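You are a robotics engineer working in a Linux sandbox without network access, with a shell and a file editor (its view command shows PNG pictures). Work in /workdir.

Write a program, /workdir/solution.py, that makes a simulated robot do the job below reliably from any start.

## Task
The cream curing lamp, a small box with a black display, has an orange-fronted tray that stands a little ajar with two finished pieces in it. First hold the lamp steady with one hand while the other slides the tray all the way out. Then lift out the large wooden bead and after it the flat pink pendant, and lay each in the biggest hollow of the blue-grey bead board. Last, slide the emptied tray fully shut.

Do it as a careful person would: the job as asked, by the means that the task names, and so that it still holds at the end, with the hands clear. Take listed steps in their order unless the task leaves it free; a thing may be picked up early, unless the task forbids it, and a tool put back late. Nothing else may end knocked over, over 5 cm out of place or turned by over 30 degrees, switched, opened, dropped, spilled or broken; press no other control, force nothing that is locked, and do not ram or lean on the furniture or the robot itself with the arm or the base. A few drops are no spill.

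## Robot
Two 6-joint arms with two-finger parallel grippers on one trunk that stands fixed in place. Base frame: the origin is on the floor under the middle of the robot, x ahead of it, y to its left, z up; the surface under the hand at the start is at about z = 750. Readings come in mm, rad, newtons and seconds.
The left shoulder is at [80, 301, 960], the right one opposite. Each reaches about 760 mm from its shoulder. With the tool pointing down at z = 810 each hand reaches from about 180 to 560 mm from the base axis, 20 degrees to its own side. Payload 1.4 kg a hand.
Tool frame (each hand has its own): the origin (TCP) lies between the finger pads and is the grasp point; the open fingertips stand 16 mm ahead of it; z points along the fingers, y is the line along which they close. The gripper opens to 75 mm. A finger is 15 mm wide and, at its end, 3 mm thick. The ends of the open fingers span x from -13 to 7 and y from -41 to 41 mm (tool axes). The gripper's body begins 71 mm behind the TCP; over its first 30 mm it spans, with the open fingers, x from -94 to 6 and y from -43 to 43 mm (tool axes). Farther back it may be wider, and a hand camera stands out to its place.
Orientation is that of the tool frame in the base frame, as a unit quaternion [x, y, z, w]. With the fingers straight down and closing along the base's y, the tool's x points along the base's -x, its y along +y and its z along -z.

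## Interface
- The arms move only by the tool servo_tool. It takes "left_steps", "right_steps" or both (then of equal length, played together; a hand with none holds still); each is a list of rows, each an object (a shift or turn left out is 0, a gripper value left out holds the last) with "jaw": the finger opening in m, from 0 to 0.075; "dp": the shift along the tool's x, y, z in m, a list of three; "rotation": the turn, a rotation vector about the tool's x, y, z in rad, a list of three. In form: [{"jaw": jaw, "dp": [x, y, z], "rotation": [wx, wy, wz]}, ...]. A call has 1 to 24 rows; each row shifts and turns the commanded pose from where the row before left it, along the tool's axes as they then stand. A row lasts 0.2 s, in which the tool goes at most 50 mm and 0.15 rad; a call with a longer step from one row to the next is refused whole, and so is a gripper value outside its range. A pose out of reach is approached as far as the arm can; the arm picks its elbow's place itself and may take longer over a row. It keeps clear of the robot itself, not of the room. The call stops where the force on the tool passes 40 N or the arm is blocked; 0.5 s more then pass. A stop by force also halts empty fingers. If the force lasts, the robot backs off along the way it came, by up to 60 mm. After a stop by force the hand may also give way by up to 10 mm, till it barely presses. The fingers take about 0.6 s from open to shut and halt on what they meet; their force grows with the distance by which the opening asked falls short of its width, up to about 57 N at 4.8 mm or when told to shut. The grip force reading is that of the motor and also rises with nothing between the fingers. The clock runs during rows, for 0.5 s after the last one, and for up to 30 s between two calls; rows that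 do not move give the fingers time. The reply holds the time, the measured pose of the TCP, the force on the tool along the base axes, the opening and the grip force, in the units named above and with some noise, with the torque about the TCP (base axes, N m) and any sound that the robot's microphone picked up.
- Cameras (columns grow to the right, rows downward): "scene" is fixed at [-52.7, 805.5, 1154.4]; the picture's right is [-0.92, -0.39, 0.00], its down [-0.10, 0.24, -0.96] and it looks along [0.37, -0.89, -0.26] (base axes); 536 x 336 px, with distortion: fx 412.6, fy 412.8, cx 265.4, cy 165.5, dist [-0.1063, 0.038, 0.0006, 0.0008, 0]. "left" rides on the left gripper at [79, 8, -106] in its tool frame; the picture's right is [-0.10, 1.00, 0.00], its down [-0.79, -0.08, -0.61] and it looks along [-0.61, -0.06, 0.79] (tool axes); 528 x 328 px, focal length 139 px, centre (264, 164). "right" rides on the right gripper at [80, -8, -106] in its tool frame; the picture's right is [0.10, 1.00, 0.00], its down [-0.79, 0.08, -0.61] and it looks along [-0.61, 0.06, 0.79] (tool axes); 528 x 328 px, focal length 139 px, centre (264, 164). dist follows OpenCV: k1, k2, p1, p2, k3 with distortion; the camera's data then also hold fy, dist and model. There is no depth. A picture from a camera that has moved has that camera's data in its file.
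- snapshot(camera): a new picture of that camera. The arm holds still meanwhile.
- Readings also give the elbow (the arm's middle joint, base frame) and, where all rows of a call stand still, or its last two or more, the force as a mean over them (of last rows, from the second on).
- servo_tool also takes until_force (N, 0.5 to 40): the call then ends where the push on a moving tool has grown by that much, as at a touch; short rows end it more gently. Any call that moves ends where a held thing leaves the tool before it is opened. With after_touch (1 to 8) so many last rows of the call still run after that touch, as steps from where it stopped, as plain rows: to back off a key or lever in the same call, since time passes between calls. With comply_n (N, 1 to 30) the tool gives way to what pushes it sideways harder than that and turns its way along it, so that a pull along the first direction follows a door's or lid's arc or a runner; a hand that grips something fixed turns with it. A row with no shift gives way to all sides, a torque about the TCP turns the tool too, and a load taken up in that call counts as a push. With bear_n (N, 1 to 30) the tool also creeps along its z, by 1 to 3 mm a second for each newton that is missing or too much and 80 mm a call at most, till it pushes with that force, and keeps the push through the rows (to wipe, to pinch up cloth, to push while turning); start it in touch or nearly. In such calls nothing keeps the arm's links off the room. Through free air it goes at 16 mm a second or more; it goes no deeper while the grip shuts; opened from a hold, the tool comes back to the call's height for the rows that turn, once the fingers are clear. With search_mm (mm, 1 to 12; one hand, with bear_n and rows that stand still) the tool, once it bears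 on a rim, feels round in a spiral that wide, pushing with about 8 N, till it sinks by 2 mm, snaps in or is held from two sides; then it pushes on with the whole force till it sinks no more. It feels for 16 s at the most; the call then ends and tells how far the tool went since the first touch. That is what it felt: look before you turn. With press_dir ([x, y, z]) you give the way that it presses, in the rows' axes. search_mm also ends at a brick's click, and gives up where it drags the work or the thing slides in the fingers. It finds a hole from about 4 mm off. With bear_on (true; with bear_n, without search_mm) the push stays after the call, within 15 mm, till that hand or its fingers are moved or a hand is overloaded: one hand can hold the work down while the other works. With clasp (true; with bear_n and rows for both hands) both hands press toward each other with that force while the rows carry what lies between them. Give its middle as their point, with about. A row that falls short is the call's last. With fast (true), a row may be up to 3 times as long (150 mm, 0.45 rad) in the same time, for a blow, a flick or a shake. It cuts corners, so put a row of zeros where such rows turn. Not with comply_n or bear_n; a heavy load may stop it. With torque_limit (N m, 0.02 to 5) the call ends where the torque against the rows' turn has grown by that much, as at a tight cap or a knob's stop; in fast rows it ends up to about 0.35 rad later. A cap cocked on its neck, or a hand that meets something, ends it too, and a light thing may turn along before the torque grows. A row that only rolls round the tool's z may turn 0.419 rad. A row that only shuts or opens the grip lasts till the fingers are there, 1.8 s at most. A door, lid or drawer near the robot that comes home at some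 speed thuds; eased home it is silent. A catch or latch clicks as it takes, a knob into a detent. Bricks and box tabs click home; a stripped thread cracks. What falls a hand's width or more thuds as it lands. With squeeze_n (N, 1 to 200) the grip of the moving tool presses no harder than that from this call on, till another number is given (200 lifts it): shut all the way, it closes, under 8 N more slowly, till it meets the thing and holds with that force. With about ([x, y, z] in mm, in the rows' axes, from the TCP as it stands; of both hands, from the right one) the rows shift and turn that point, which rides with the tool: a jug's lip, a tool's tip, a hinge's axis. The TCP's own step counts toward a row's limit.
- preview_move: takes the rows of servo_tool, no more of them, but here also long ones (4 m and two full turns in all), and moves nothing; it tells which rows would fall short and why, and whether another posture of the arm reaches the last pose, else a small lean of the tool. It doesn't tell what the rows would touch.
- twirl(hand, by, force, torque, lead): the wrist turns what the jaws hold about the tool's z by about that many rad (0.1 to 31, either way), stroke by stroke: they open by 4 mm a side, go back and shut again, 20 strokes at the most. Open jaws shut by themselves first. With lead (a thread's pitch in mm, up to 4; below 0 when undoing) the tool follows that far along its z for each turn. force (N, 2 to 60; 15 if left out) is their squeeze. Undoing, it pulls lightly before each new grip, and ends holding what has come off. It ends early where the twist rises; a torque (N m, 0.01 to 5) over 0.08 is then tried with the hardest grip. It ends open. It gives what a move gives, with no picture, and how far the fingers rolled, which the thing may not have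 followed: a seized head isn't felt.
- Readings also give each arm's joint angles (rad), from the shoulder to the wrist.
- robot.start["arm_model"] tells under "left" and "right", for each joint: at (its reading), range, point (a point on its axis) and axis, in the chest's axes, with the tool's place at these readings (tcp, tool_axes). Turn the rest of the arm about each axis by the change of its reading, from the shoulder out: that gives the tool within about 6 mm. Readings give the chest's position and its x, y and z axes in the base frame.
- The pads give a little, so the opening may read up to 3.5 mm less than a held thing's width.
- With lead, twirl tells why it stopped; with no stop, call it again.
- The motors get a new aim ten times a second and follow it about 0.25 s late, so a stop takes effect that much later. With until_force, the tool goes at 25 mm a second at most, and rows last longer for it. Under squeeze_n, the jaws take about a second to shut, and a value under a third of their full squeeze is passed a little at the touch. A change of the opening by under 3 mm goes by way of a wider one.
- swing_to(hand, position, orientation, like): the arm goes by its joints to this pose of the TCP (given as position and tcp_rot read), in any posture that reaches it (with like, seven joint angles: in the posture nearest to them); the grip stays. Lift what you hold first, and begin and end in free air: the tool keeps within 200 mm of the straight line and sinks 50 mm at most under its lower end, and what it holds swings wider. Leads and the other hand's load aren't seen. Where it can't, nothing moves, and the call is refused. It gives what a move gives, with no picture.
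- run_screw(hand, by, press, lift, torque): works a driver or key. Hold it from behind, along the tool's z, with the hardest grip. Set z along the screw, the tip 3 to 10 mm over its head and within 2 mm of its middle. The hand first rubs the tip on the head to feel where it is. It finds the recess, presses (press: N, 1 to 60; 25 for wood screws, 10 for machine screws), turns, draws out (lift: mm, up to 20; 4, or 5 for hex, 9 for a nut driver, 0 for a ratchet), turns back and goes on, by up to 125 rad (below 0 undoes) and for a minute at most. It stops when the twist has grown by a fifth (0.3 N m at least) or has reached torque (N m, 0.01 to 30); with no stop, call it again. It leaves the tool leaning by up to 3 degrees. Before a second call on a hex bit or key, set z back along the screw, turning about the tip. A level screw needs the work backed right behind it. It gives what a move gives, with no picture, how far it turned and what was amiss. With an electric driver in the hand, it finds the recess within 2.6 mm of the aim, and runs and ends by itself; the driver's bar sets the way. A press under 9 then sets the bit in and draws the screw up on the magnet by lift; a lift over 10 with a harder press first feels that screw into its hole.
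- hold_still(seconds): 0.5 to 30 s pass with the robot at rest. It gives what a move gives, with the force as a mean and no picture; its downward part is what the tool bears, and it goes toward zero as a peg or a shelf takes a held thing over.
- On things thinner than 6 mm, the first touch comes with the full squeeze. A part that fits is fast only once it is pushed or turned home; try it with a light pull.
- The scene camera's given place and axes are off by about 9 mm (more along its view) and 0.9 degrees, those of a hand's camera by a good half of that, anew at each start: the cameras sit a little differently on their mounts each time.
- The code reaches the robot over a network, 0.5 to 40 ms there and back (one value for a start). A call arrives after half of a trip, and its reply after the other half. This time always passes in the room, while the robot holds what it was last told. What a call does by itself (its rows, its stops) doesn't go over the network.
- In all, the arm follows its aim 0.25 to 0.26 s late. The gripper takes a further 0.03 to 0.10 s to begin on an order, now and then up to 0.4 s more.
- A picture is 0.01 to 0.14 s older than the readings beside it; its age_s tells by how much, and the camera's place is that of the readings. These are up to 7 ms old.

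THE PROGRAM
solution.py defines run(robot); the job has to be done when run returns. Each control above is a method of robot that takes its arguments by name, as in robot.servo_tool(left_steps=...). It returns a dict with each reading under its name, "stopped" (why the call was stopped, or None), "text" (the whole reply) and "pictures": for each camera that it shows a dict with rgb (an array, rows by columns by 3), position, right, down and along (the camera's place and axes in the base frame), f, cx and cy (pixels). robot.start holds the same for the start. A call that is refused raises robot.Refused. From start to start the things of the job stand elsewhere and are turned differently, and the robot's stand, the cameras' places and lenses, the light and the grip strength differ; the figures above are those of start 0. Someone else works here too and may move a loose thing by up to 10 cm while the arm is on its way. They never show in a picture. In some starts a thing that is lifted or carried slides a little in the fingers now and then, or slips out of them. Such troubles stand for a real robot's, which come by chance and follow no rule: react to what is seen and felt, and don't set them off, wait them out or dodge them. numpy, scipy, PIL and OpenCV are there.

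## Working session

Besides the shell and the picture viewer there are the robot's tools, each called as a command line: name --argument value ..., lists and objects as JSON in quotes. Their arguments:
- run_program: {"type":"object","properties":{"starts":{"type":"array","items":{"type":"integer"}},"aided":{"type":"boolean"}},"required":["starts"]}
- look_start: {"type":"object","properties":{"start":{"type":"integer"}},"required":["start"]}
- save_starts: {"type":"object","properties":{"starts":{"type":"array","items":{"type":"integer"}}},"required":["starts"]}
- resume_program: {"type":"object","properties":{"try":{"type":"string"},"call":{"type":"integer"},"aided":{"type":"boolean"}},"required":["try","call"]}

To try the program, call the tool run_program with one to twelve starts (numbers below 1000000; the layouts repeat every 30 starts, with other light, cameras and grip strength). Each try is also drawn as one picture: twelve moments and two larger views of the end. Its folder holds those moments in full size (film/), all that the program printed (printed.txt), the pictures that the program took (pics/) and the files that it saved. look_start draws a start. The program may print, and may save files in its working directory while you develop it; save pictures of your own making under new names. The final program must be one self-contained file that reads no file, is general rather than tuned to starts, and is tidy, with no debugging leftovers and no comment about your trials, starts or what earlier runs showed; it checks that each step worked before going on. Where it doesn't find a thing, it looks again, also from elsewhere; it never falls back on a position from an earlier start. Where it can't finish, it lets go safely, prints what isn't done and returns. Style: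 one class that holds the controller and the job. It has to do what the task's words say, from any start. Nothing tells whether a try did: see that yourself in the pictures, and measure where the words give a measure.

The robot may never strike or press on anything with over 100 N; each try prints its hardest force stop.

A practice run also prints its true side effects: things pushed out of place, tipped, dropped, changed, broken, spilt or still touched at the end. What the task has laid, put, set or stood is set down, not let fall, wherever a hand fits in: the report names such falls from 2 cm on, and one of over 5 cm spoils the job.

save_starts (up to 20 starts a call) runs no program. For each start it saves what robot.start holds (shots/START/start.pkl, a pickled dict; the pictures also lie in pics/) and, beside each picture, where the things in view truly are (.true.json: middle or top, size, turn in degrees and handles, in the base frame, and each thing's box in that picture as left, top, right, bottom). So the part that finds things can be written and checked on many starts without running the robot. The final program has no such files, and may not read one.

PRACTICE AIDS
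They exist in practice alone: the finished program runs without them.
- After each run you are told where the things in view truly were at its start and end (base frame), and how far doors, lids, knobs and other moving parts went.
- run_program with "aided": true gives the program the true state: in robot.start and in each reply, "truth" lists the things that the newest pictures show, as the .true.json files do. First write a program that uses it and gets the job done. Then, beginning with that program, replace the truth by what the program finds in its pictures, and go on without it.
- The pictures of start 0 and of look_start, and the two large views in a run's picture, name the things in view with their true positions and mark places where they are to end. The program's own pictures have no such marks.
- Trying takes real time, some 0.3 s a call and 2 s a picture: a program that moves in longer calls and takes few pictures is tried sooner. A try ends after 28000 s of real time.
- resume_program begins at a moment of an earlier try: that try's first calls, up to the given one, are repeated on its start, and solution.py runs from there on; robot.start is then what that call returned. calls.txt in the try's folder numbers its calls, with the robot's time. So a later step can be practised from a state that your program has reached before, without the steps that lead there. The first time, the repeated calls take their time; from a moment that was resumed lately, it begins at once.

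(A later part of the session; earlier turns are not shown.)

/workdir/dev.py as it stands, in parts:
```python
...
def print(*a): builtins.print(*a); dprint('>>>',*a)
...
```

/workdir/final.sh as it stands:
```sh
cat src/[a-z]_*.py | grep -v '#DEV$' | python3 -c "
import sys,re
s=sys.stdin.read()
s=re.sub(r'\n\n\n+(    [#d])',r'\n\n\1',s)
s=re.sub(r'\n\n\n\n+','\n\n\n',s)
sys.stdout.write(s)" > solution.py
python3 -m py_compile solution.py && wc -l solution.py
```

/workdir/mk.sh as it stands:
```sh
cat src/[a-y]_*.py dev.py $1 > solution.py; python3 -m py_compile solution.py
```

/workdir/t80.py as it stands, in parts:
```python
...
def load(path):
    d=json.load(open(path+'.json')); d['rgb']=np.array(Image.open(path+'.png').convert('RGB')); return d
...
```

View /workdir/runs/067_start365/film.png

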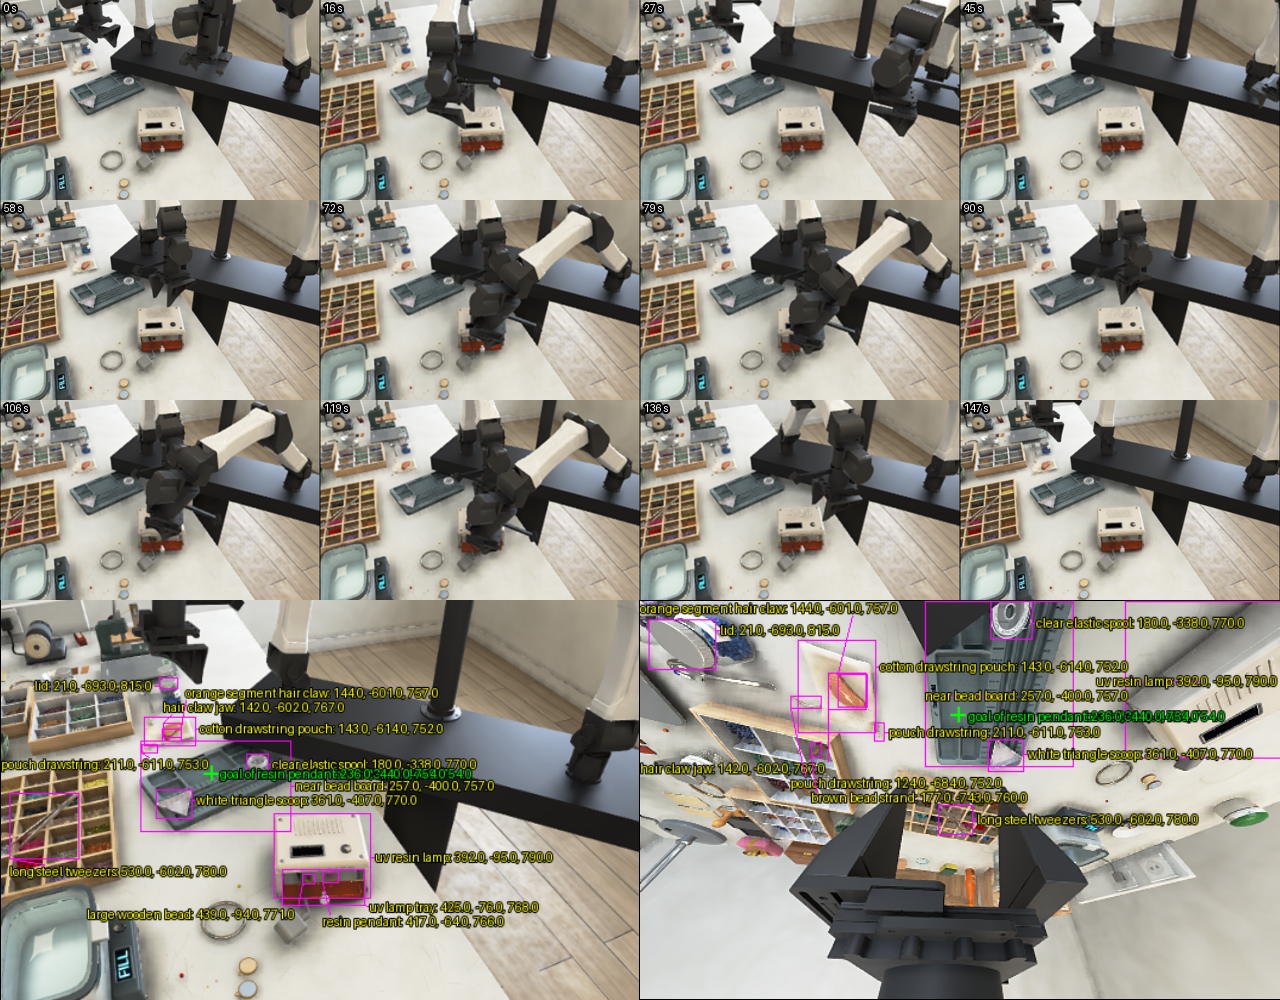

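View /workdir/runs/067_start368/film.png

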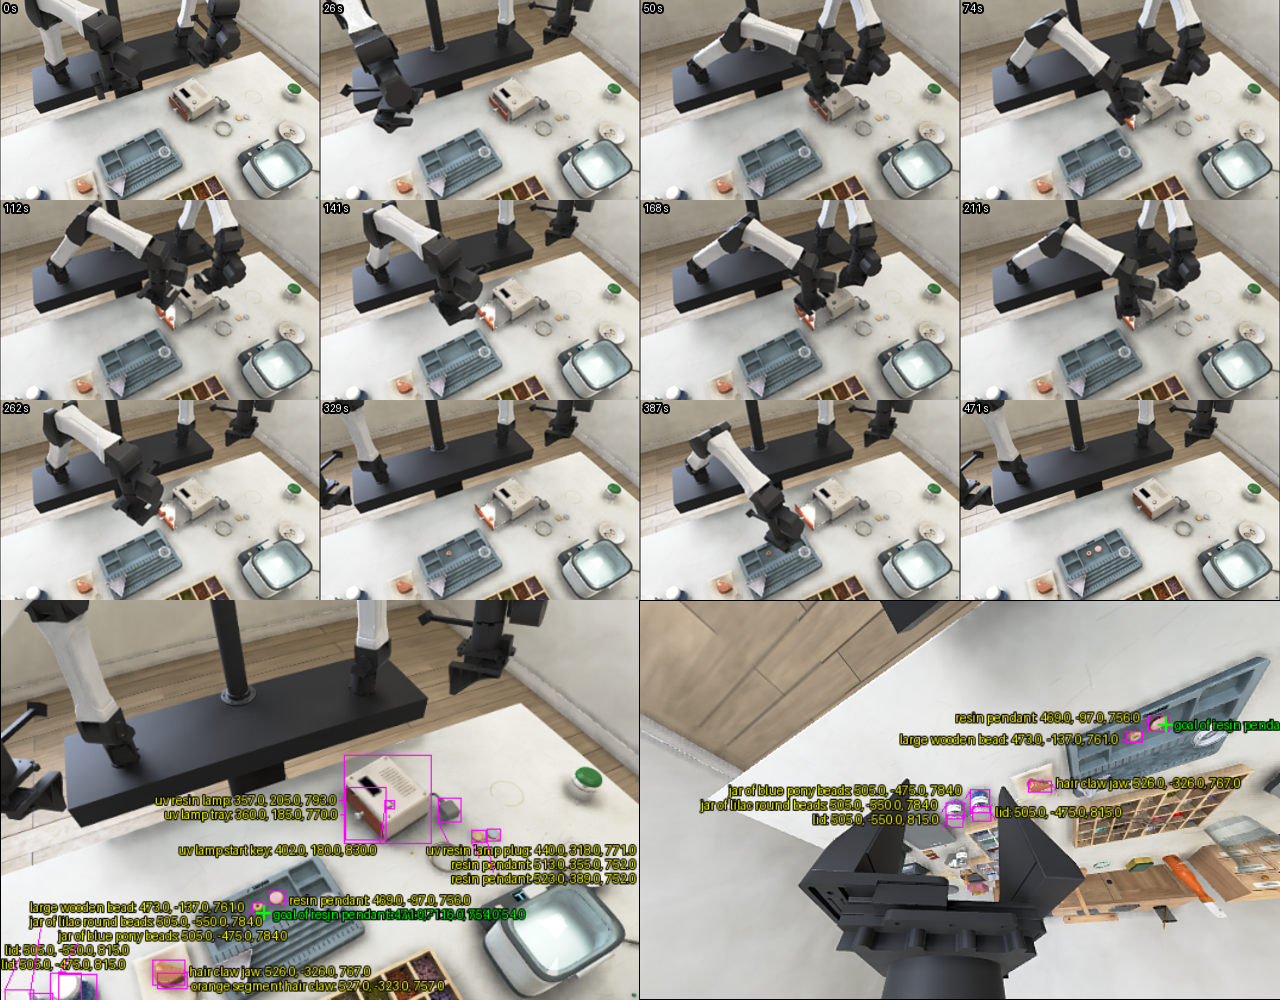

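View /workdir/runs/067_start367/film.png

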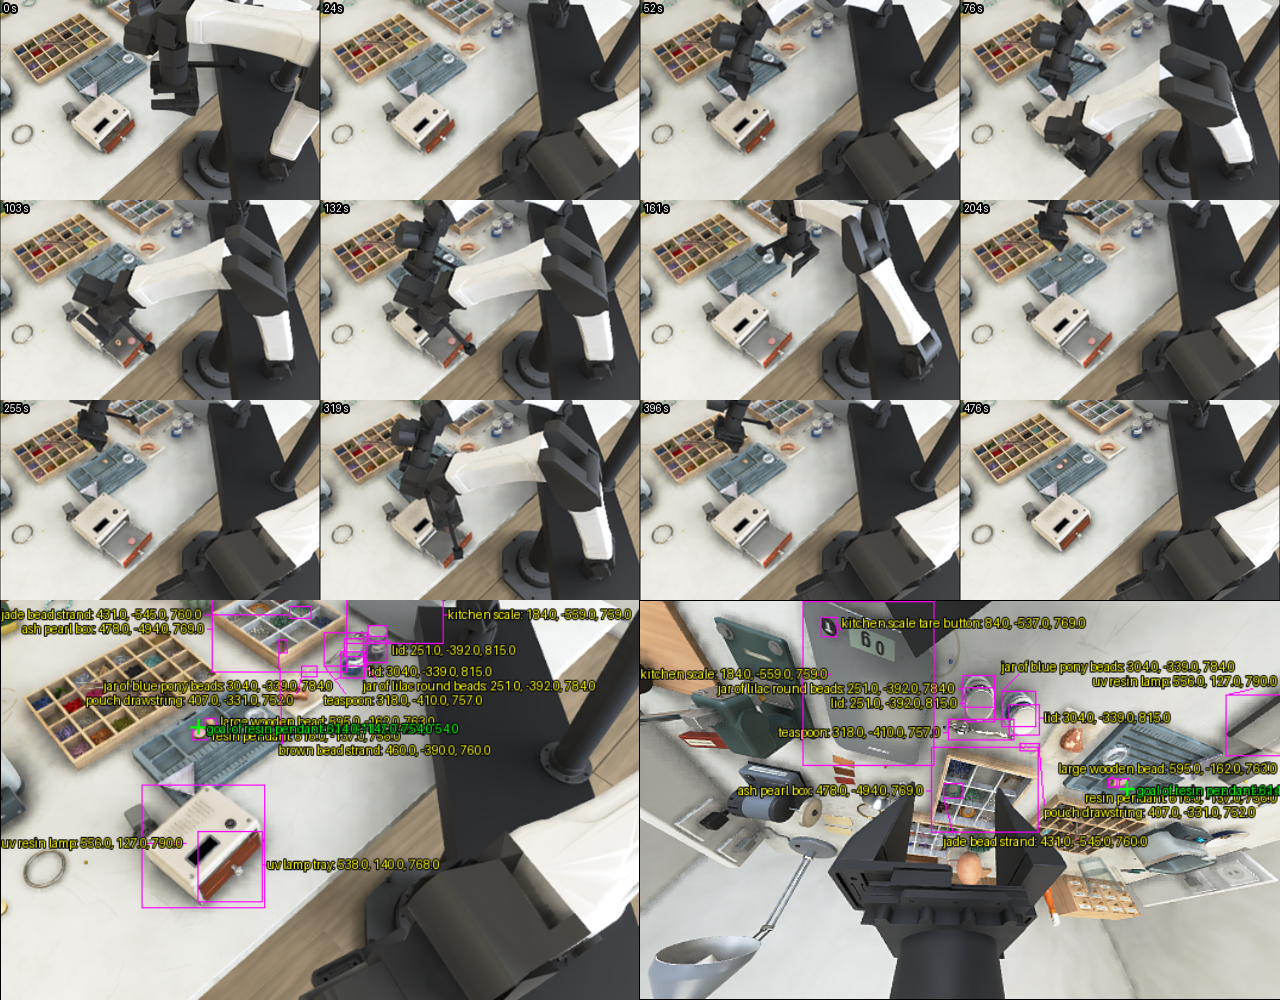

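```bash
cd /workdir; ls runs/067_start368 runs/067_start368/film; sed -n 1,140p runs/067_start368/calls.txt | cut -c1-200
```

```text
runs/067_start368:
calls.txt
film
film.png
pics
printed.txt
solution.py

runs/067_start368/film:
00_0s.png
01_26s.png
02_50s.png
03_74s.png
04_112s.png
05_141s.png
06_168s.png
07_211s.png
08_262s.png
09_329s.png
10_387s.png
11_471s.png
1 3.7 s swing_to
2 6.5 s servo_tool
3 7.2 s swing_to
4 12.4 s servo_tool
5 14.4 s hold_still
6 14.5 s snapshot
7 17.7 s servo_tool
8 19.8 s hold_still
9 19.8 s snapshot
10 25.6 s servo_tool
11 30.1 s servo_tool
12 34.5 s servo_tool
13 34.5 s snapshot
14 36.0 s servo_tool
15 36.1 s snapshot
16 41.8 s servo_tool
17 41.9 s snapshot
18 43.2 s servo_tool
19 44.4 s servo_tool
20 49.7 s servo_tool
21 51.8 s hold_still
22 51.8 s snapshot
23 53.5 s servo_tool
24 55.6 s hold_still
25 55.6 s snapshot
26 56.7 s servo_tool
27 57.5 s servo_tool
28 59.8 s servo_tool
29 61.6 s servo_tool
30 63.9 s servo_tool
31 67.5 s servo_tool
32 70.4 s servo_tool
33 71.8 s servo_tool
34 74.0 s servo_tool
35 76.1 s servo_tool
36 79.3 s servo_tool
37 81.6 s servo_tool
38 83.7 s hold_still
39 83.7 s snapshot
40 89.4 s servo_tool
41 91.2 s servo_tool
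42 93.2 s hold_still
43 93.2 s snapshot
44 103.1 s servo_tool
45 108.5 s servo_tool
46 108.5 s snapshot
47 111.7 s servo_tool
48 111.7 s snapshot
49 113.0 s servo_tool
50 114.0 s servo_tool
51 114.0 s snapshot
52 116.2 s servo_tool
53 116.2 s snapshot
54 117.8 s servo_tool
55 118.9 s servo_tool
56 119.9 s servo_tool
57 120.8 s servo_tool
58 122.0 s servo_tool
59 122.9 s servo_tool
60 125.0 s hold_still
61 125.7 s swing_to
62 127.9 s servo_tool
63 128.8 s swing_to
64 131.6 s servo_tool
65 132.3 s swing_to
66 133.7 s servo_tool
67 133.7 s snapshot
68 140.5 s servo_tool
69 140.6 s snapshot
70 145.7 s servo_tool
71 147.7 s hold_still
72 147.8 s snapshot
73 151.3 s servo_tool
74 151.4 s snapshot
75 152.7 s servo_tool
76 153.6 s servo_tool
77 155.7 s hold_still
78 155.7 s snapshot
79 157.8 s servo_tool
80 157.9 s snapshot
81 159.7 s servo_tool
82 161.0 s servo_tool
83 162.3 s servo_tool
84 163.7 s servo_tool
85 165.1 s servo_tool
86 166.4 s servo_tool
87 168.4 s hold_still
88 169.2 s swing_to
89 171.4 s servo_tool
90 172.3 s swing_to
91 175.4 s servo_tool
92 176.2 s swing_to
93 177.9 s servo_tool
94 180.0 s hold_still
95 180.0 s snapshot
96 187.8 s servo_tool
97 189.8 s hold_still
98 189.8 s snapshot
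99 193.7 s servo_tool
100 195.7 s hold_still
101 195.7 s snapshot
102 198.8 s servo_tool
103 198.9 s snapshot
104 200.2 s servo_tool
105 201.2 s servo_tool
106 203.2 s hold_still
107 203.2 s snapshot
108 205.4 s servo_tool
109 207.4 s hold_still
110 207.4 s snapshot
111 209.2 s servo_tool
112 210.5 s servo_tool
113 211.9 s servo_tool
114 213.2 s servo_tool
115 214.6 s servo_tool
116 215.9 s servo_tool
117 217.9 s hold_still
118 218.7 s swing_to
119 220.9 s servo_tool
120 221.8 s swing_to
121 224.8 s servo_tool
122 225.5 s swing_to
123 227.1 s servo_tool
124 229.1 s hold_still
125 229.2 s snapshot
126 232.4 s servo_tool
127 234.4 s hold_still
128 234.5 s snapshot
129 240.3 s servo_tool
130 242.4 s servo_tool
131 244.5 s hold_still
132 244.5 s snapshot
133 247.3 s servo_tool
134 247.4 s snapshot
135 257.1 s servo_tool
136 262.4 s servo_tool
137 264.6 s servo_tool
138 264.6 s snapshot
139 270.5 s servo_tool
140 274.2 s servo_tool
```

```bash
cd /workdir; cat dev.py m1.py | head -120; sh mk.sh m1.py
```

```text
import pickle, traceback, builtins
np.set_printoptions(suppress=True, precision=1, linewidth=200)
DEVLOG=open('dev.txt','w')
def dprint(*a): builtins.print(*a,file=DEVLOG,flush=True)
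def print(*a): builtins.print(*a); dprint('>>>',*a)
class Logged:
    def __init__(s, r): s.r=r; s.start=r.start; s.Refused=r.Refused; s.log=[('start',{},r.start)]; s.truth={}; s.moves=[]; s.now=[]; s.take(r.start)
    def take(s,r):
        if r.get('pictures'): s.now=r.get('truth',[]) or []
        for t in r.get('truth',[]) or []: s.truth[t['name']]=t
    def __getattr__(s,n):
        def f(**k):
            r=getattr(s.r,n)(**k); s.log.append((n,k,r)); s.take(r)
            if r.get('stopped') or 'sound' in r['text'] or 'short' in r['text']: dprint('  !!',len(s.log)-1,n,r.get('stopped'),[l for l in r['text'].split('\n') if not l.startswith(('left_','right_','chest','time','truth'))][:4])
            return r
        return f
class DevJob(TrayJob):
    def say(s,*a): dprint('[%d t%.0f]'%(len(s.robot.log)-1,s.readings['time_s']),*[round(float(x),1) if isinstance(x,float) else x for x in a])
    def snap(s): return {'state':s.state.copy(),'travel':s.travel,'cov':s.covariance.copy(),'found':set(s.found)}
    def note(s,view,thing,fit):
        s.say('see',view.camera,thing,'OK' if fit else '--',' '.join('%.2f/%d/%.2f/d%.0f%s'%(f.quality,f.support,f.likeness,f.d2,'g'*int(f.grazing)) for f in s.fits if f is fit or f is s.fits[0]),*(('trav',fit and fit.travel and float(fit.travel),s.robot.truth.get('uv lamp tray',{}).get('now')) if thing=='lamp' else ()))
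        s.robot.log.append(('state',{'thing':thing,'ok':bool(fit)},s.snap()))
    def note2(s,tag,hand,goal):
        s.say(tag,hand,'miss(lamp axes)',s.miss(hand,goal)@s.frame('lamp')[:3,:3],'F',np.array(s.readings[hand+'_contact_force'])@s.frame('lamp')[:3,:3],'slant',slant(goal)/DEG,'w',s.jaws[hand])
        s.robot.log.append(('note',{'tag':tag,'hand':hand},{'goal':goal,'tool':s.tool(hand),**s.snap()}))
    def note4(s,hand,before,path,slack):
        s.robot.moves.append(dict(i=len(s.robot.log)-1,hand=hand,q0=before[0],c0=before[1],s0=before[2],path=path,slack=slack,q=s.joints[hand],c=s.command[hand],s=s.sides[hand],off=s.offsets(hand).copy(),held=bool(s.holds(hand)),lamp=s.frame('lamp')))
    def note3(s,view,name,place,places,near,radius):
        T=[np.array(t['centre']) for t in s.robot.now if t['name']==('large wooden bead' if name=='bead' else 'resin pendant')]
        e=min([s.where(place)-t for t in T],key=np.linalg.norm) if place and T else None
        sh=[' '.join('%.2f'%x for x in h[1:]) for h in getattr(view,'shapes',[]) if h[0]==name]
        s.say('piece',view.camera,name,*((place.on,place.at,'loop',place.loop and place.loop/DEG,'err',e,len(places)) if place else ('--',)),sh[:3])
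        s.robot.log.append(('piece',{'name':name,'near':near,'radius':radius,'place':place and vars(place).copy()},s.snap()))
def run(robot):
    R=Logged(robot); J=DevJob(R)
    try: dev_main(J)
    except Exception: print(traceback.format_exc())
    finally: pickle.dump(R.log,open('log.pkl','wb')); pickle.dump(R.moves,open('moves.pkl','wb'))
def dev_main(J): J.run()
```

run_program --starts '[368]' --aided true

```text
start 368: the program ran to its end; ended at 404 s after 204 calls; force stops 0; side effects: none; picture: runs/068_start368/film.png
truly, at the start (base frame, mm): uv resin lamp middle [358.0, 205.0, 794.0], turned 9.0 degrees; uv lamp tray middle [364.0, 165.0, 769.0], slid to 21.0 (shut 0.0, open 95.0); near bead board big well top [471.0, -116.0, 754.0], turned 95.0 degrees; resin pendant middle [381.0, 157.0, 766.0], turned 10.0 degrees; uv lamp start key middle [402.0, 179.0, 831.0], slid to -0.0 (shut 0.0, open 2.0); uv resin lamp cord middle [367.0, 283.0, 761.0]; uv resin lamp plug middle [440.0, 318.0, 771.0], turned -91.0 degrees; metal bangle middle [525.0, 260.0, 753.0], turned -90.0 degrees; near bead board middle [516.0, -112.0, 757.0], turned 95.0 degrees; clear elastic spool middle [525.0, -13.0, 770.0], turned 95.0 degrees; resin pendant middle [513.0, 355.0, 752.0], turned -60.0 degrees; resin pendant middle [523.0, 389.0, 752.0], turned -85.0 degrees; white triangle scoop middle [567.0, -202.0, 770.0], turned -59.0 degrees; hair claw jaw middle [526.0, -326.0, 767.0], turned to -0.0 degrees (shut 0.0, open 38.0); orange segment hair claw middle [527.0, -323.0, 757.0], turned -90.0 degrees; cotton drawstring pouch middle [535.0, -333.0, 752.0], its own corners [[474.0, -286.0, 756.0], [476.0, -384.0, 756.0], [587.0, -384.0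, 750.0], [592.0, -295.0, 752.0]], 100% lying open
truly, at the end (base frame, mm): uv resin lamp middle [357.0, 205.0, 793.0], turned 10.0 degrees; uv lamp tray middle [360.0, 184.0, 770.0], slid to 0.0 (shut 0.0, open 95.0); large wooden bead middle [474.0, -137.0, 761.0], turned -63.0 degrees; near bead board big well top [471.0, -116.0, 754.0], turned 95.0 degrees; resin pendant middle [470.0, -97.0, 756.0], turned -61.0 degrees; uv resin lamp cord middle [366.0, 283.0, 761.0]; uv resin lamp plug middle [440.0, 318.0, 771.0], turned -91.0 degrees; lid middle [505.0, -475.0, 815.0], turned -90.0 degrees; uv lamp start key middle [402.0, 180.0, 830.0], slid to -0.0 (shut 0.0, open 2.0); lid middle [505.0, -550.0, 815.0], turned -90.0 degrees; jar of blue pony beads middle [505.0, -475.0, 784.0], turned -90.0 degrees; resin pendant middle [513.0, 355.0, 752.0], turned -60.0 degrees; resin pendant middle [523.0, 389.0, 752.0], turned -85.0 degrees; jar of lilac round beads middle [505.0, -550.0, 784.0], turned -90.0 degrees; hair claw jaw middle [526.0, -326.0, 767.0], turned to -0.0 degrees (shut 0.0, open 38.0); orange segment hair claw middle [527.0, -323.0, 757.0], turned -90.0 degrees
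truly, parts that move: uv lamp tray slides from 0 (shut) to 95 (open) mm: 21 at the start, -0 to 95 on the way, 0 at the end; uv lamp start key slides from 0 (shut) to 2 (open) mm: -0 at the start, -0 to -0 on the way, -0 at the end; hair claw jaw turns from 0 (shut) to 38 (open) degrees: -0 at the start, -0 to -0 on the way, -0 at the end; cleaner start key slides from 0 (shut) to 2 (open) mm: -0 at the start, -0 to -0 on the way, -0 at the end; dial turns from 0 (shut) to 355 (open) degrees: 0 at the start, 0 to 0 on the way, 0 at the end
Trouble: the right hand does not settle at its goal.
Trouble: the right hand does not settle at its goal.
The job is done.
```

```bash
cd /workdir; sh final.sh; sed "s/ \['.*//; s/miss(lamp axes)/m/" runs/068_start368/dev.txt | sed -n 20,90p | cut -c1-260
```

```text
1667 solution.py
[57 t84] see right lamp OK 0.95/84/0.81/d11 trav 94.7 95.0
[62 t94] see right lamp OK 0.91/64/0.88/d9 trav 95.2 95.0
[63 t94] see right board -- 1.00/4/0.00/d5
[64 t94] piece right pendant tray [  15.8 -130.8   14. ] loop 90.0 err [-14.7   2.2  -4. ] 1
[65 t94] piece right bead tray [ -21.7 -143.1   14. ] loop None err [-15.8   4.1  -8.5] 1
[69 t103] see right lamp -- 0.78/21/0.00/d10 trav None 95.0
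[70 t103] relay left [340. -30.   0.] 0.3 19.6 0.6
[70 t103] relay right [340. -30.   0.] 0.3 10.1 0.9
[70 t103] relay left [350. -80.   0.] 0.8 19.7 0.9
[70 t103] relay right [350. -80.   0.] 0.8 10.4 1.0
[70 t103] relay left [510. 100.   0.] 0.0 19.1 3.7
[70 t103] relay right [510. 100.   0.] 0.0 13.3 0.6
[70 t103] relay left [ 360. -130.    0.] 1.5 20.4 1.0
[70 t103] relay right [ 360. -130.    0.] 1.5 10.5 1.4
[70 t103] relay left [480.  60.   0.] 3.0 21.9 5.6
[70 t103] relay right [480.  60.   0.] 3.0 15.1 3.7
[70 t103] relay left [480. 140.   0.] 1.0 19.2 7.4
[70 t103] relay right [480. 140.   0.] 1.0 16.9 0.9
[70 t103] carry right 9.3 9.1 -0.1 []
[73 t114] see right lamp OK 0.89/70/0.70/d6 trav 95.3 95.0
[74 t114] piece right bead --
[76 t114] see right lamp OK 0.90/71/0.70/d2 trav 95.3 95.0
[77 t114] steady left 0.1 [ 1.5 35.  94.7] 0.2
[79 t118] see left lamp OK 0.96/65/0.00/d6 trav 96.6 95.0
[83 t120] see right lamp OK 0.87/68/0.59/d1 trav 94.9 95.0
[86 t122] see right lamp -- 0.69/35/0.86/d15 trav None 95.0
[87 t122] piece right bead --
>>> Trouble: the right hand does not settle at its goal.
[102 t139] see right lamp -- 0.94/17/0.00/d10 trav None 95.0
[103 t139] see right board OK 0.72/51/0.51/d13
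[104 t139] piece right pendant tray [  14.7 -132.7   14. ] loop 90.0 err [-15.1  -1.3  -1.3] 1
[105 t139] piece right bead tray [ -21.7 -143.    14. ] loop None err [-15.2   3.5  -5.7] 1
[108 t146] see right lamp -- 0.00/0/0.00/d0 trav None 95.0
[109 t146] relay left [340. -30.   0.] 0.3 20.1 0.6
[109 t146] relay right [340. -30.   0.] 0.3 10.1 1.4
[109 t146] relay left [350. -80.   0.] 0.6 20.2 0.6
[109 t146] relay right [350. -80.   0.] 0.6 10.1 1.2
[109 t146] relay left [520.  90.   0.] 0.1 20.4 5.5
[109 t146] relay right [520.  90.   0.] 0.1 15.0 1.7
[109 t146] relay left [480.  60.   0.] 3.1 23.1 6.0
[109 t146] relay right [480.  60.   0.] 3.1 15.5 3.8
[109 t146] carry right 9.3 9.3 0.0 []
[112 t153] see right lamp OK 0.97/81/0.86/d5 trav 95.7 95.0
[113 t153] piece right bead tray [ -21.7 -141.9   14. ] loop None err [-16.9   4.   -5.8] 1
[114 t153] steady left 0.0 [ 0.5 32.5 94.8] 0.1
[116 t157] see left lamp OK 0.95/83/0.90/d3 trav None 95.0
[121 t162] see right lamp OK 0.92/77/0.82/d1 trav 95.1 95.0
[125 t166] see right lamp OK 0.91/73/0.86/d25 0.91/73/0.86/d25 trav 94.7 94.9
[126 t166] piece right bead --
>>> Trouble: the right hand does not settle at its goal.
[141 t188] see right lamp OK 0.96/35/0.00/d6 trav 96.8 95.0
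[142 t188] see right board OK 0.73/37/0.43/d3
[143 t188] piece right pendant tray [  16.3 -132.9   14. ] loop 90.0 err [-14.9  -3.1  -3.1] 1
[144 t188] piece right bead tray [ -20.  -143.3   14. ] loop None err [-14.9   1.5  -7.7] 1
[145 t188] carry right 8.8 8.7 0.2 []
[148 t200] see right lamp OK 0.71/45/0.00/d12 trav 97.0 95.0
[149 t200] piece right bead --
[151 t200] see right lamp -- 0.69/44/0.00/d4 trav None 95.0
[153 t200] see scene lamp -- 0.25/10/-0.05/d19 trav None 95.0
[155 t200] see left lamp OK 0.95/84/0.92/d15 trav 93.1 95.0
[156 t200] steady left 0.3 [ 9.4 41.5 94.6] 0.2
[158 t205] see left lamp OK 0.93/81/0.93/d2 trav 96.1 95.0
[163 t208] see right lamp -- 0.68/44/0.00/d6 trav None 95.0
[166 t210] see right lamp -- 0.00/0/0.00/d0 trav None 95.0
[167 t210] piece right bead --
[170 t214] hold left m [ 0.8 -0.3  1.8] F [1.7 0.7 5.2] slant 7.5 w 0.0
[173 t217] lower right m [ 0.6  0.3 -2.2] F [-3.4 -2.9  1.6] slant 11.5 w 35.1
[175 t218] pick right m [-0.1 -1.7 -2.8] F [0.8 1.8 0.6] slant 11.5 w 35.1
[177 t220] gripped right m [ 0.7 -1.4 -2.7] F [-2.5 -3.   1.4] slant 11.5 w 17.8
[180 t224] let go right m [ -0.    0.2 -17.3] F [-0.4  0.3 -2.1] slant 11.5 w 17.8
[185 t233] see right board OK 0.84/81/0.48/d23
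```

```bash
cd /workdir; cat src/b_geom.py
```

```text
# ---------------------------------------------------------------- geometry

def pose(x=0.0, y=0.0, z=0.0, yaw=0.0, pitch=0.0, roll=0.0):
    """4x4 poses from numbers or arrays."""
    v = np.stack(np.broadcast_arrays(x, y, z, yaw, pitch, roll), -1).astype(float)
    frames = np.zeros(v.shape[:-1] + (4, 4))
    turns = Rotation.from_euler("ZYX", v[..., 3:].reshape(-1, 3)).as_matrix()
    frames[..., :3, :3] = turns.reshape(v.shape[:-1] + (3, 3))
    frames[..., :3, 3] = v[..., :3]
    frames[..., 3, 3] = 1.0
    return frames


def from_axes(axes, origin):
    frame = pose(*origin)
    frame[:3, :3] = Rotation.from_matrix(np.transpose(axes)).as_matrix()
    return frame


def from_twist(twist):
    return from_axes(Rotation.from_rotvec(twist[3:6]).as_matrix().T, twist[:3])


def twist_between(a, b):
    """Shift and rotation vector that lead from pose a to pose b, in a's axes."""
    step = np.linalg.solve(a, b)
    return np.r_[step[:3, 3], Rotation.from_matrix(step[:3, :3]).as_rotvec()]


def carry(frame, points):
    """Points given in a frame (or in a stack of frames), expressed in its parent."""
    points = np.asarray(points, float)
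    origin = frame[..., :3, 3]
    return points @ np.swapaxes(frame[..., :3, :3], -1, -2) + (origin[..., None, :] if points.ndim > 1 else origin)


def local(frame, points):
    return (np.asarray(points, float) - frame[:3, 3]) @ frame[:3, :3]


def wrap(angle):
    return (angle + np.pi) % (2 * np.pi) - np.pi


def within(area, x, y, grow=0.0):
    return (x > area[0] - grow) & (x < area[1] + grow) & (y > area[2] - grow) & (y < area[3] + grow)


def block(area, bottom, top):
    return np.array([[area[0], area[2], bottom], [area[1], area[3], top]])


def resting(on, thing, x, y, z):
    """A place for a piece: what it lies on, and where in that thing's frame."""
    return SimpleNamespace(on=on, thing=thing, at=np.array([x, y, z], float), loop=None, room=None)


def slid(box, travel):
    return box - [0.0, travel, 0.0]


def box_distance(points, box, rounding=0.0):
    """Signed distance of points from a box with rounded edges."""
    out = np.abs(points - box.mean(0)) - ((box[1] - box[0]) / 2 - rounding)
    return np.linalg.norm(np.maximum(out, 0), axis=-1) + np.minimum(out.max(-1), 0) - rounding


def behind_box(points, eye, box):
    """Whether the box stands between each point and the eye."""
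    ray = eye - points + 1e-9
    a, b = (box[0] - points) / ray, (box[1] - points) / ray
    enter, leave = np.minimum(a, b).max(-1), np.maximum(a, b).min(-1)
    return (enter < leave) & (leave > 0.01) & (enter < 1)


# ---------------------------------------------------------------- arms

def arm_model(start, hand):
    model = start["arm_model"][hand]
    chest = from_axes(start["chest axes"], start["chest position"])
    points = carry(chest, np.array(model["point"])[JOINTS])
    axes = np.array(model["axis"])[JOINTS] @ chest[:3, :3].T
    axes /= np.linalg.norm(axes, axis=1, keepdims=True)
    screws = np.zeros((6, 4, 4))
    screws[:, :3, :3] = np.cross(np.eye(3), axes[:, None])
    screws[:, :3, 3] = np.cross(points, axes)
    return SimpleNamespace(at=np.array(model["at"])[JOINTS], limits=np.array(model["range"])[JOINTS].T,
                           points=points, axes=axes, screws=screws, base=points[0, :2],
                           tool=chest @ from_axes(model["tool_axes"], model["tcp"]))


def forward(arm, q):
    """Tool pose, joint points and joint axes at the angles q (..., 6)."""
    frame = np.broadcast_to(np.eye(4), q.shape[:-1] + (4, 4))
    points, axes = [], []
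    for i, screw in enumerate(arm.screws):
        points.append(carry(frame, arm.points[i]))
        axes.append(frame[..., :3, :3] @ arm.axes[i])
        angle = (q[..., i] - arm.at[i])[..., None, None]
        frame = frame @ (np.eye(4) + np.sin(angle) * screw + (1 - np.cos(angle)) * (screw @ screw))
    return frame @ arm.tool, np.stack(points, -2), np.stack(axes, -2)


def inverse(arm, goal, q=None, margin=0.0):
    """Joint angles for tool poses (..., 4, 4), and how far they miss."""
    if q is None:
        wrist = carry(goal, WRIST)[..., :2] - arm.base
        azimuth = np.arctan2(wrist[..., 1], wrist[..., 0])
        roll = wrap(azimuth - np.arctan2(-goal[..., 1, 0], -goal[..., 0, 0]))
        q = np.zeros(azimuth.shape + (6,)) + [0.0, 0.6, 1.3, 1.1, np.pi / 2, 0.0]
        q[..., 0], q[..., 5] = azimuth * arm.axes[0, 2], roll * arm.axes[0, 2]
    for _ in range(14):
        q = np.clip(q, arm.limits[0] + margin, arm.limits[1] - margin)
        tool, points, axes = forward(arm, q)
        turn = np.cross(tool[..., :3, :3], goal[..., :3, :3], axis=-2).sum(-1) / 2
        error = np.concatenate([goal[..., :3, 3] - tool[..., :3, 3], 200 * turn], -1)
        rows = np.concatenate([np.cross(axes, tool[..., None, :3, 3] - points), 200 * axes], -1)
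        step = np.linalg.solve(rows @ np.swapaxes(rows, -1, -2) + 60 * np.eye(6), rows @ error[..., None])[..., 0]
        reached, q = q, q + step / np.maximum(1, np.abs(step).max(-1, keepdims=True) / 0.4)
    return reached, np.linalg.norm(error, axis=-1)


def joint_lags(arm, q):
    """By how much the joints trail their command: by friction, either way, and by the arm's weight."""
    reach = np.linalg.norm(forward(arm, q)[0][:2, 3] - arm.base)
    drag = np.array([0.2, 0.15 + reach / 900, 0.05 + reach / 1600, 0.2, 0.25, 0.25])
    sag = np.array([0.0, 0.0, -reach / 2500, 0.0, 0.0, 0.0])
    return drag * DEG, sag * DEG


def joint_errors(arm, q):
    """Covariance of errors of the joints that turn the tool by some degrees, yet shift it by millimetres only."""
    tool, points, axes = forward(arm, q)
    shifts = np.cross(axes, tool[:3, 3] - points) / 7.0
    return np.linalg.inv(shifts @ shifts.T + np.eye(6) / (2 * DEG) ** 2)


def eased(steps):
    """Shares of a way of so many steps that set off and arrive slowly."""
    return (1 - np.cos(np.linspace(0, np.pi, int(1.3 * steps) + 2)[1:])) / 2


# Tool frame: the wrist centre, and the middle of the rounded fingertips.
WRIST = (-44.0, 0.0, -166.0)
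TIP = (1.5, 0.0, 11.0)
TIP_RADIUS = 5.0
# Sections of a finger: z, x of its sloping edge, thickness.
FINGER = np.array([[16, -1, 2.5], [12, -4.2, 3], [4, -11.6, 4.2], [-6, -20.2, 5.8], [-16, -29.3, 8],
                   [-26, -39, 12], [-40, -60, 18], [-50, -90, 23], [-68, -90, 30]])
# Spheres (x, y, z, radius) that cover the gripper's body, the wrist and the camera.
HAND_SPHERES = np.array([[x, y, -73, 24] for x in (-72, -44, -16) for y in (-32, 0, 32)]
                        + [[-44, 0, -115, 35], [-44, 0, -150, 35], [10, 0, -133, 14], [35, 0, -133, 14],
                           [58, 0, -133, 14], [82, 0, -122, 27]], float)
ARM_RADII = np.r_[HAND_SPHERES[:, 3], 40, 40, 40, 52, 42, 42, 42, 48, 42, 44]


def finger_points(jaw, count=16):
    """Points along the four long edges of both fingers, shaped (2, n, 3)."""
    z = 16 - 84 * np.linspace(0, 1, count) ** 1.7
    slope, thick = (np.interp(-z, -FINGER[:, 0], FINGER[:, i]) for i in (1, 2))
    flat = np.interp(z, [12, 16], [7, 4])
    finger = np.vstack([np.c_[x, jaw / 2 + y, z] for x in (flat, slope) for y in (0 * z, thick)])
    return np.stack([finger, finger * [1, -1, 1]])


def arm_spheres(arm, q):
    """Centres of the spheres, of ARM_RADII, that cover an arm but for its fingertips."""
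    tool, points, axes = forward(arm, q)
    shoulder, elbow, pitch = (points[..., i, :] for i in (1, 2, 3))
    links = [a + t * (b - a) for a, b in ((shoulder, elbow), (elbow, pitch)) for t in (0.25, 0.5, 0.75, 1.0)]
    motors = [carry(tool, WRIST) + reach * axes[..., 4, :] for reach in (0.0, 50.0)]
    return np.concatenate([carry(tool, HAND_SPHERES[:, :3]), np.stack(links + motors, -2)], -2)


def tool_pose(x, y, z, yaw, lean=0.0, tilt=0.0, point=TIP):
    """The tool with a point of it at x, y, z: fingers down, camera looking toward yaw, leaning that way."""
    return pose(x, y, z, yaw, -lean, tilt) @ np.diag([-1.0, 1, -1, 1]) @ pose(*(-np.array(point)))


def raised(goal, height=TRANSIT):
    """The tool straight above a pose, with its fingertips at that height."""
    return pose(z=height - carry(goal, TIP)[..., 2]) @ goal


def slant(goal):
    return np.arccos(np.clip(-goal[..., 2, 2], -1, 1))


def crowding(gap, wanted):
    """Cost of a clearance: none from the wanted gap on, too much at touch."""
    return 1.5 * COST_LIMIT * (np.maximum(wanted - gap, 0) / wanted) ** 2


def arm_gap(spheres, others):
    """Least distance of an arm from the other in one or more postures; the robot keeps more room round the wrists."""
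    radii, others = ARM_RADII + np.r_[np.zeros(len(ARM_RADII) - 3), 18, 18, 18], others.reshape(-1, 3)
    squares = (spheres ** 2).sum(-1)[..., None] + (others ** 2).sum(-1) - 2 * spheres @ others.T
    return (np.sqrt(np.maximum(squares, 0)) - radii[:, None] - np.resize(radii, len(others))).min((-1, -2))
```

```bash
cd /workdir; cat > t85.py <<'E'
import pickle,numpy as np,sys
np.set_printoptions(suppress=True,precision=2,linewidth=220)
r=sys.argv[1]; a,b=int(sys.argv[2]),int(sys.argv[3])
L=pickle.load(open(f'runs/{r}/log.pkl','rb'))
M={m['i']:m for m in pickle.load(open(f'runs/{r}/moves.pkl','rb'))}
for i in range(a,b):
    n,k,R=L[i]
    if n in('servo_tool','swing_to'):
        h='right'
        print(i,n,[ (x,len(v)) for x,v in k.items() if x.endswith('steps')],R['right_position'],R['right_contact_force'],R['right_joint angles'],[l for l in R['text'].split('\n') if not l.startswith(('left_','right_','chest','time','truth'))][:3])
        if i in M:
            m=M[i]; print('     want',np.degrees(m['path'][-1]),'q',np.degrees(m['q']),'cmd',np.degrees(m['c']))
E
python3 t85.py 068_start368 84 100 | cut -c1-420;  python3 t85.py 068_start368 122 134 | cut -c1-420
```

```text
85 servo_tool [('right_steps', 7)] [358.8, 74.8, 821.4] [0.7, 0.1, 0.6] [0.78, 0.787, 0.0, 1.393, 0.86, 1.492, 1.801] ["right joints allow a turn about the tool's z of: [0.175, -4.014]"]
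     want [ 44.73  45.46  79.3   49.82  85.4  102.82] q [ 44.69  45.09  79.81  49.27  85.49 103.19] cmd [ 44.33  46.21  79.21  49.72  85.58 102.94]
89 servo_tool [('right_steps', 4)] [358.4, 78.4, 813.3] [-1.8, -0.6, 5.3] [0.782, 0.803, 0.0, 1.401, 0.827, 1.477, 1.796] ["right joints allow a turn about the tool's z of: [0.175, -4.014]"]
     want [ 44.73  47.    80.43  47.14  85.4  102.82] q [ 44.81  46.01  80.27  47.38  84.63 102.9 ] cmd [ 44.33  48.21  80.25  47.12  85.07 102.45]
90 servo_tool [('right_steps', 3)] [358.7, 78.3, 812.9] [-1.2, 0.3, 6.8] [0.78, 0.805, 0.0, 1.401, 0.826, 1.475, 1.794] ["right joints allow a turn about the tool's z of: [0.175, -4.014]"]
     want [ 44.73  47.    80.43  47.14  85.4  102.82] q [ 44.69  46.12  80.27  47.33  84.51 102.79] cmd [ 44.33  48.33  80.4   46.87  85.77 102.38]
91 servo_tool [('right_steps', 2)] [357.9, 78.8, 812.5] [-6.0, -5.5, 6.2] [0.782, 0.806, 0.0, 1.4, 0.827, 1.477, 1.794] ["right joints allow a turn about the tool's z of: [0.175, -4.014]"]
     want [ 44.73  47.    80.43  47.14  85.4  102.82] q [ 44.81  46.18  80.21  47.38  84.63 102.79] cmd [ 44.56  48.33  80.56  46.74  85.88 102.58]
92 servo_tool [('right_steps', 2)] [358.8, 78.8, 812.3] [-2.9, -2.5, 6.1] [0.78, 0.806, 0.0, 1.401, 0.824, 1.473, 1.798] ["right joints allow a turn about the tool's z of: [0.175, -4.014]"]
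     want [ 44.73  47.    80.43  47.14  85.4  102.82] q [ 44.69  46.18  80.27  47.21  84.4  103.02] cmd [ 44.38  48.34  80.77  46.74  85.89 102.78]
93 servo_tool [('right_steps', 2)] [358.4, 79.2, 812.4] [0.9, -0.3, 7.3] [0.782, 0.806, 0.0, 1.401, 0.824, 1.473, 1.794] ["right joints allow a turn about the tool's z of: [0.175, -4.014]"]
     want [ 44.73  47.    80.43  47.14  85.4  102.82] q [ 44.81  46.18  80.27  47.21  84.4  102.79] cmd [ 44.59  48.34  80.93  46.74  85.88 102.41]
94 servo_tool [('right_steps', 2)] [358.7, 78.8, 812.3] [-1.7, -0.2, 7.0] [0.78, 0.806, 0.0, 1.401, 0.824, 1.473, 1.792] ["right joints allow a turn about the tool's z of: [0.175, -4.014]"]
     want [ 44.73  47.    80.43  47.14  85.4  102.82] q [ 44.69  46.18  80.27  47.21  84.4  102.67] cmd [ 44.4   48.34  80.93  46.74  85.88 102.61]
96 swing_to [] [358.3, 80.1, 814.1] [0.6, 1.0, 1.0] [0.78, 0.805, 0.0, 1.4, 0.824, 1.466, 1.792] []
97 servo_tool [('right_steps', 8)] [357.9, 78.8, 880.5] [-3.2, -3.0, -2.1] [0.778, 0.724, 0.0, 1.264, 1.044, 1.464, 1.789] ["right joints allow a turn about the tool's z of: [0.175, -4.014]"]
     want [ 44.69  40.98  73.2   59.48  84.28 102.67] q [ 44.58  41.48  72.42  59.82  83.88 102.5 ] cmd [ 44.69  40.3   72.74  59.68  84.28 102.67]
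98 swing_to [] [358.0, 79.0, 880.8] [-0.5, -0.3, -1.7] [0.778, 0.724, 0.0, 1.264, 1.044, 1.464, 1.789] []
99 servo_tool [('left_steps', 11)] [358.0, 79.1, 881.0] [-0.2, -0.8, -1.9] [0.778, 0.724, 0.0, 1.264, 1.044, 1.464, 1.789] ["left joints allow a turn about the tool's z of: [2.094, -2.269]"]
     want [-29.95  -9.46 109.26  67.22  92.11  -1.99] q [-30.02  -9.63 109.32  67.49  92.07  -2.18] cmd [-30.15  -9.87 109.03  67.42  92.36  -2.24]
123 servo_tool [('right_steps', 7)] [356.8, 78.6, 820.3] [1.6, 2.3, 2.8] [0.846, 1.007, 0.0, 0.955, 1.105, 1.587, 0.806] ["right joints allow a turn about the tool's z of: [1.222, -2.967]"]
     want [48.42 57.9  54.84 63.2  90.83 46.52] q [48.47 57.7  54.72 63.31 90.93 46.18] cmd [48.45 58.79 54.99 63.1  90.98 46.02]
128 servo_tool [('right_steps', 5)] [357.3, 78.1, 819.8] [5.9, 5.6, 9.2] [0.836, 0.99, 0.0, 0.995, 1.07, 1.56, 0.801] ["right joints allow a turn about the tool's z of: [1.222, -2.967]"]
     want [48.09 58.26 58.24 59.14 89.95 46.05] q [47.9  56.72 57.01 61.31 89.38 45.89] cmd [47.79 59.25 58.55 58.93 89.62 45.97]
129 servo_tool [('right_steps', 4)] [356.1, 79.0, 819.5] [4.3, 4.4, 10.6] [0.84, 0.99, 0.0, 0.995, 1.07, 1.564, 0.803] ["right joints allow a turn about the tool's z of: [1.222, -1.571]"]
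     want [48.09 58.26 58.24 59.14 89.95 46.05] q [48.13 56.72 57.01 61.31 89.61 46.01] cmd [48.34 59.56 58.72 58.77 90.32 46.42]
130 servo_tool [('right_steps', 4)] [356.5, 78.6, 819.4] [2.4, 1.2, 10.6] [0.838, 0.99, 0.0, 0.995, 1.068, 1.564, 0.805] ["right joints allow a turn about the tool's z of: [1.222, -1.571]"]
     want [48.09 58.26 58.24 59.14 89.95 46.05] q [48.01 56.72 57.01 61.19 89.61 46.12] cmd [48.15 59.56 58.72 58.77 90.44 46.46]
131 servo_tool [('right_steps', 4)] [356.0, 78.8, 819.4] [-2.5, -5.4, 8.6] [0.84, 0.988, 0.0, 0.998, 1.066, 1.566, 0.805] ["right joints allow a turn about the tool's z of: [1.222, -1.571]"]
     want [48.09 58.26 58.24 59.14 89.95 46.05] q [48.13 56.61 57.18 61.08 89.73 46.12] cmd [48.36 59.56 58.72 58.77 90.44 46.06]
132 servo_tool [('right_steps', 4)] [356.5, 78.6, 819.4] [3.4, 3.7, 10.6] [0.838, 0.99, 0.0, 0.997, 1.068, 1.564, 0.801] ["right joints allow a turn about the tool's z of: [1.222, -1.571]"]
     want [48.09 58.26 58.24 59.14 89.95 46.05] q [48.01 56.72 57.12 61.19 89.61 45.89] cmd [48.16 59.55 58.72 58.76 90.45 45.79]
133 servo_tool [('right_steps', 4)] [356.0, 78.7, 819.4] [-4.5, -5.8, 8.1] [0.84, 0.986, 0.0, 1.004, 1.063, 1.566, 0.803] ["right joints allow a turn about the tool's z of: [1.222, -1.571]"]
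     want [48.09 58.26 58.24 59.14 89.95 46.05] q [48.13 56.49 57.52 60.91 89.73 46.01] cmd [48.37 59.56 58.72 58.77 90.44 46.37]
```

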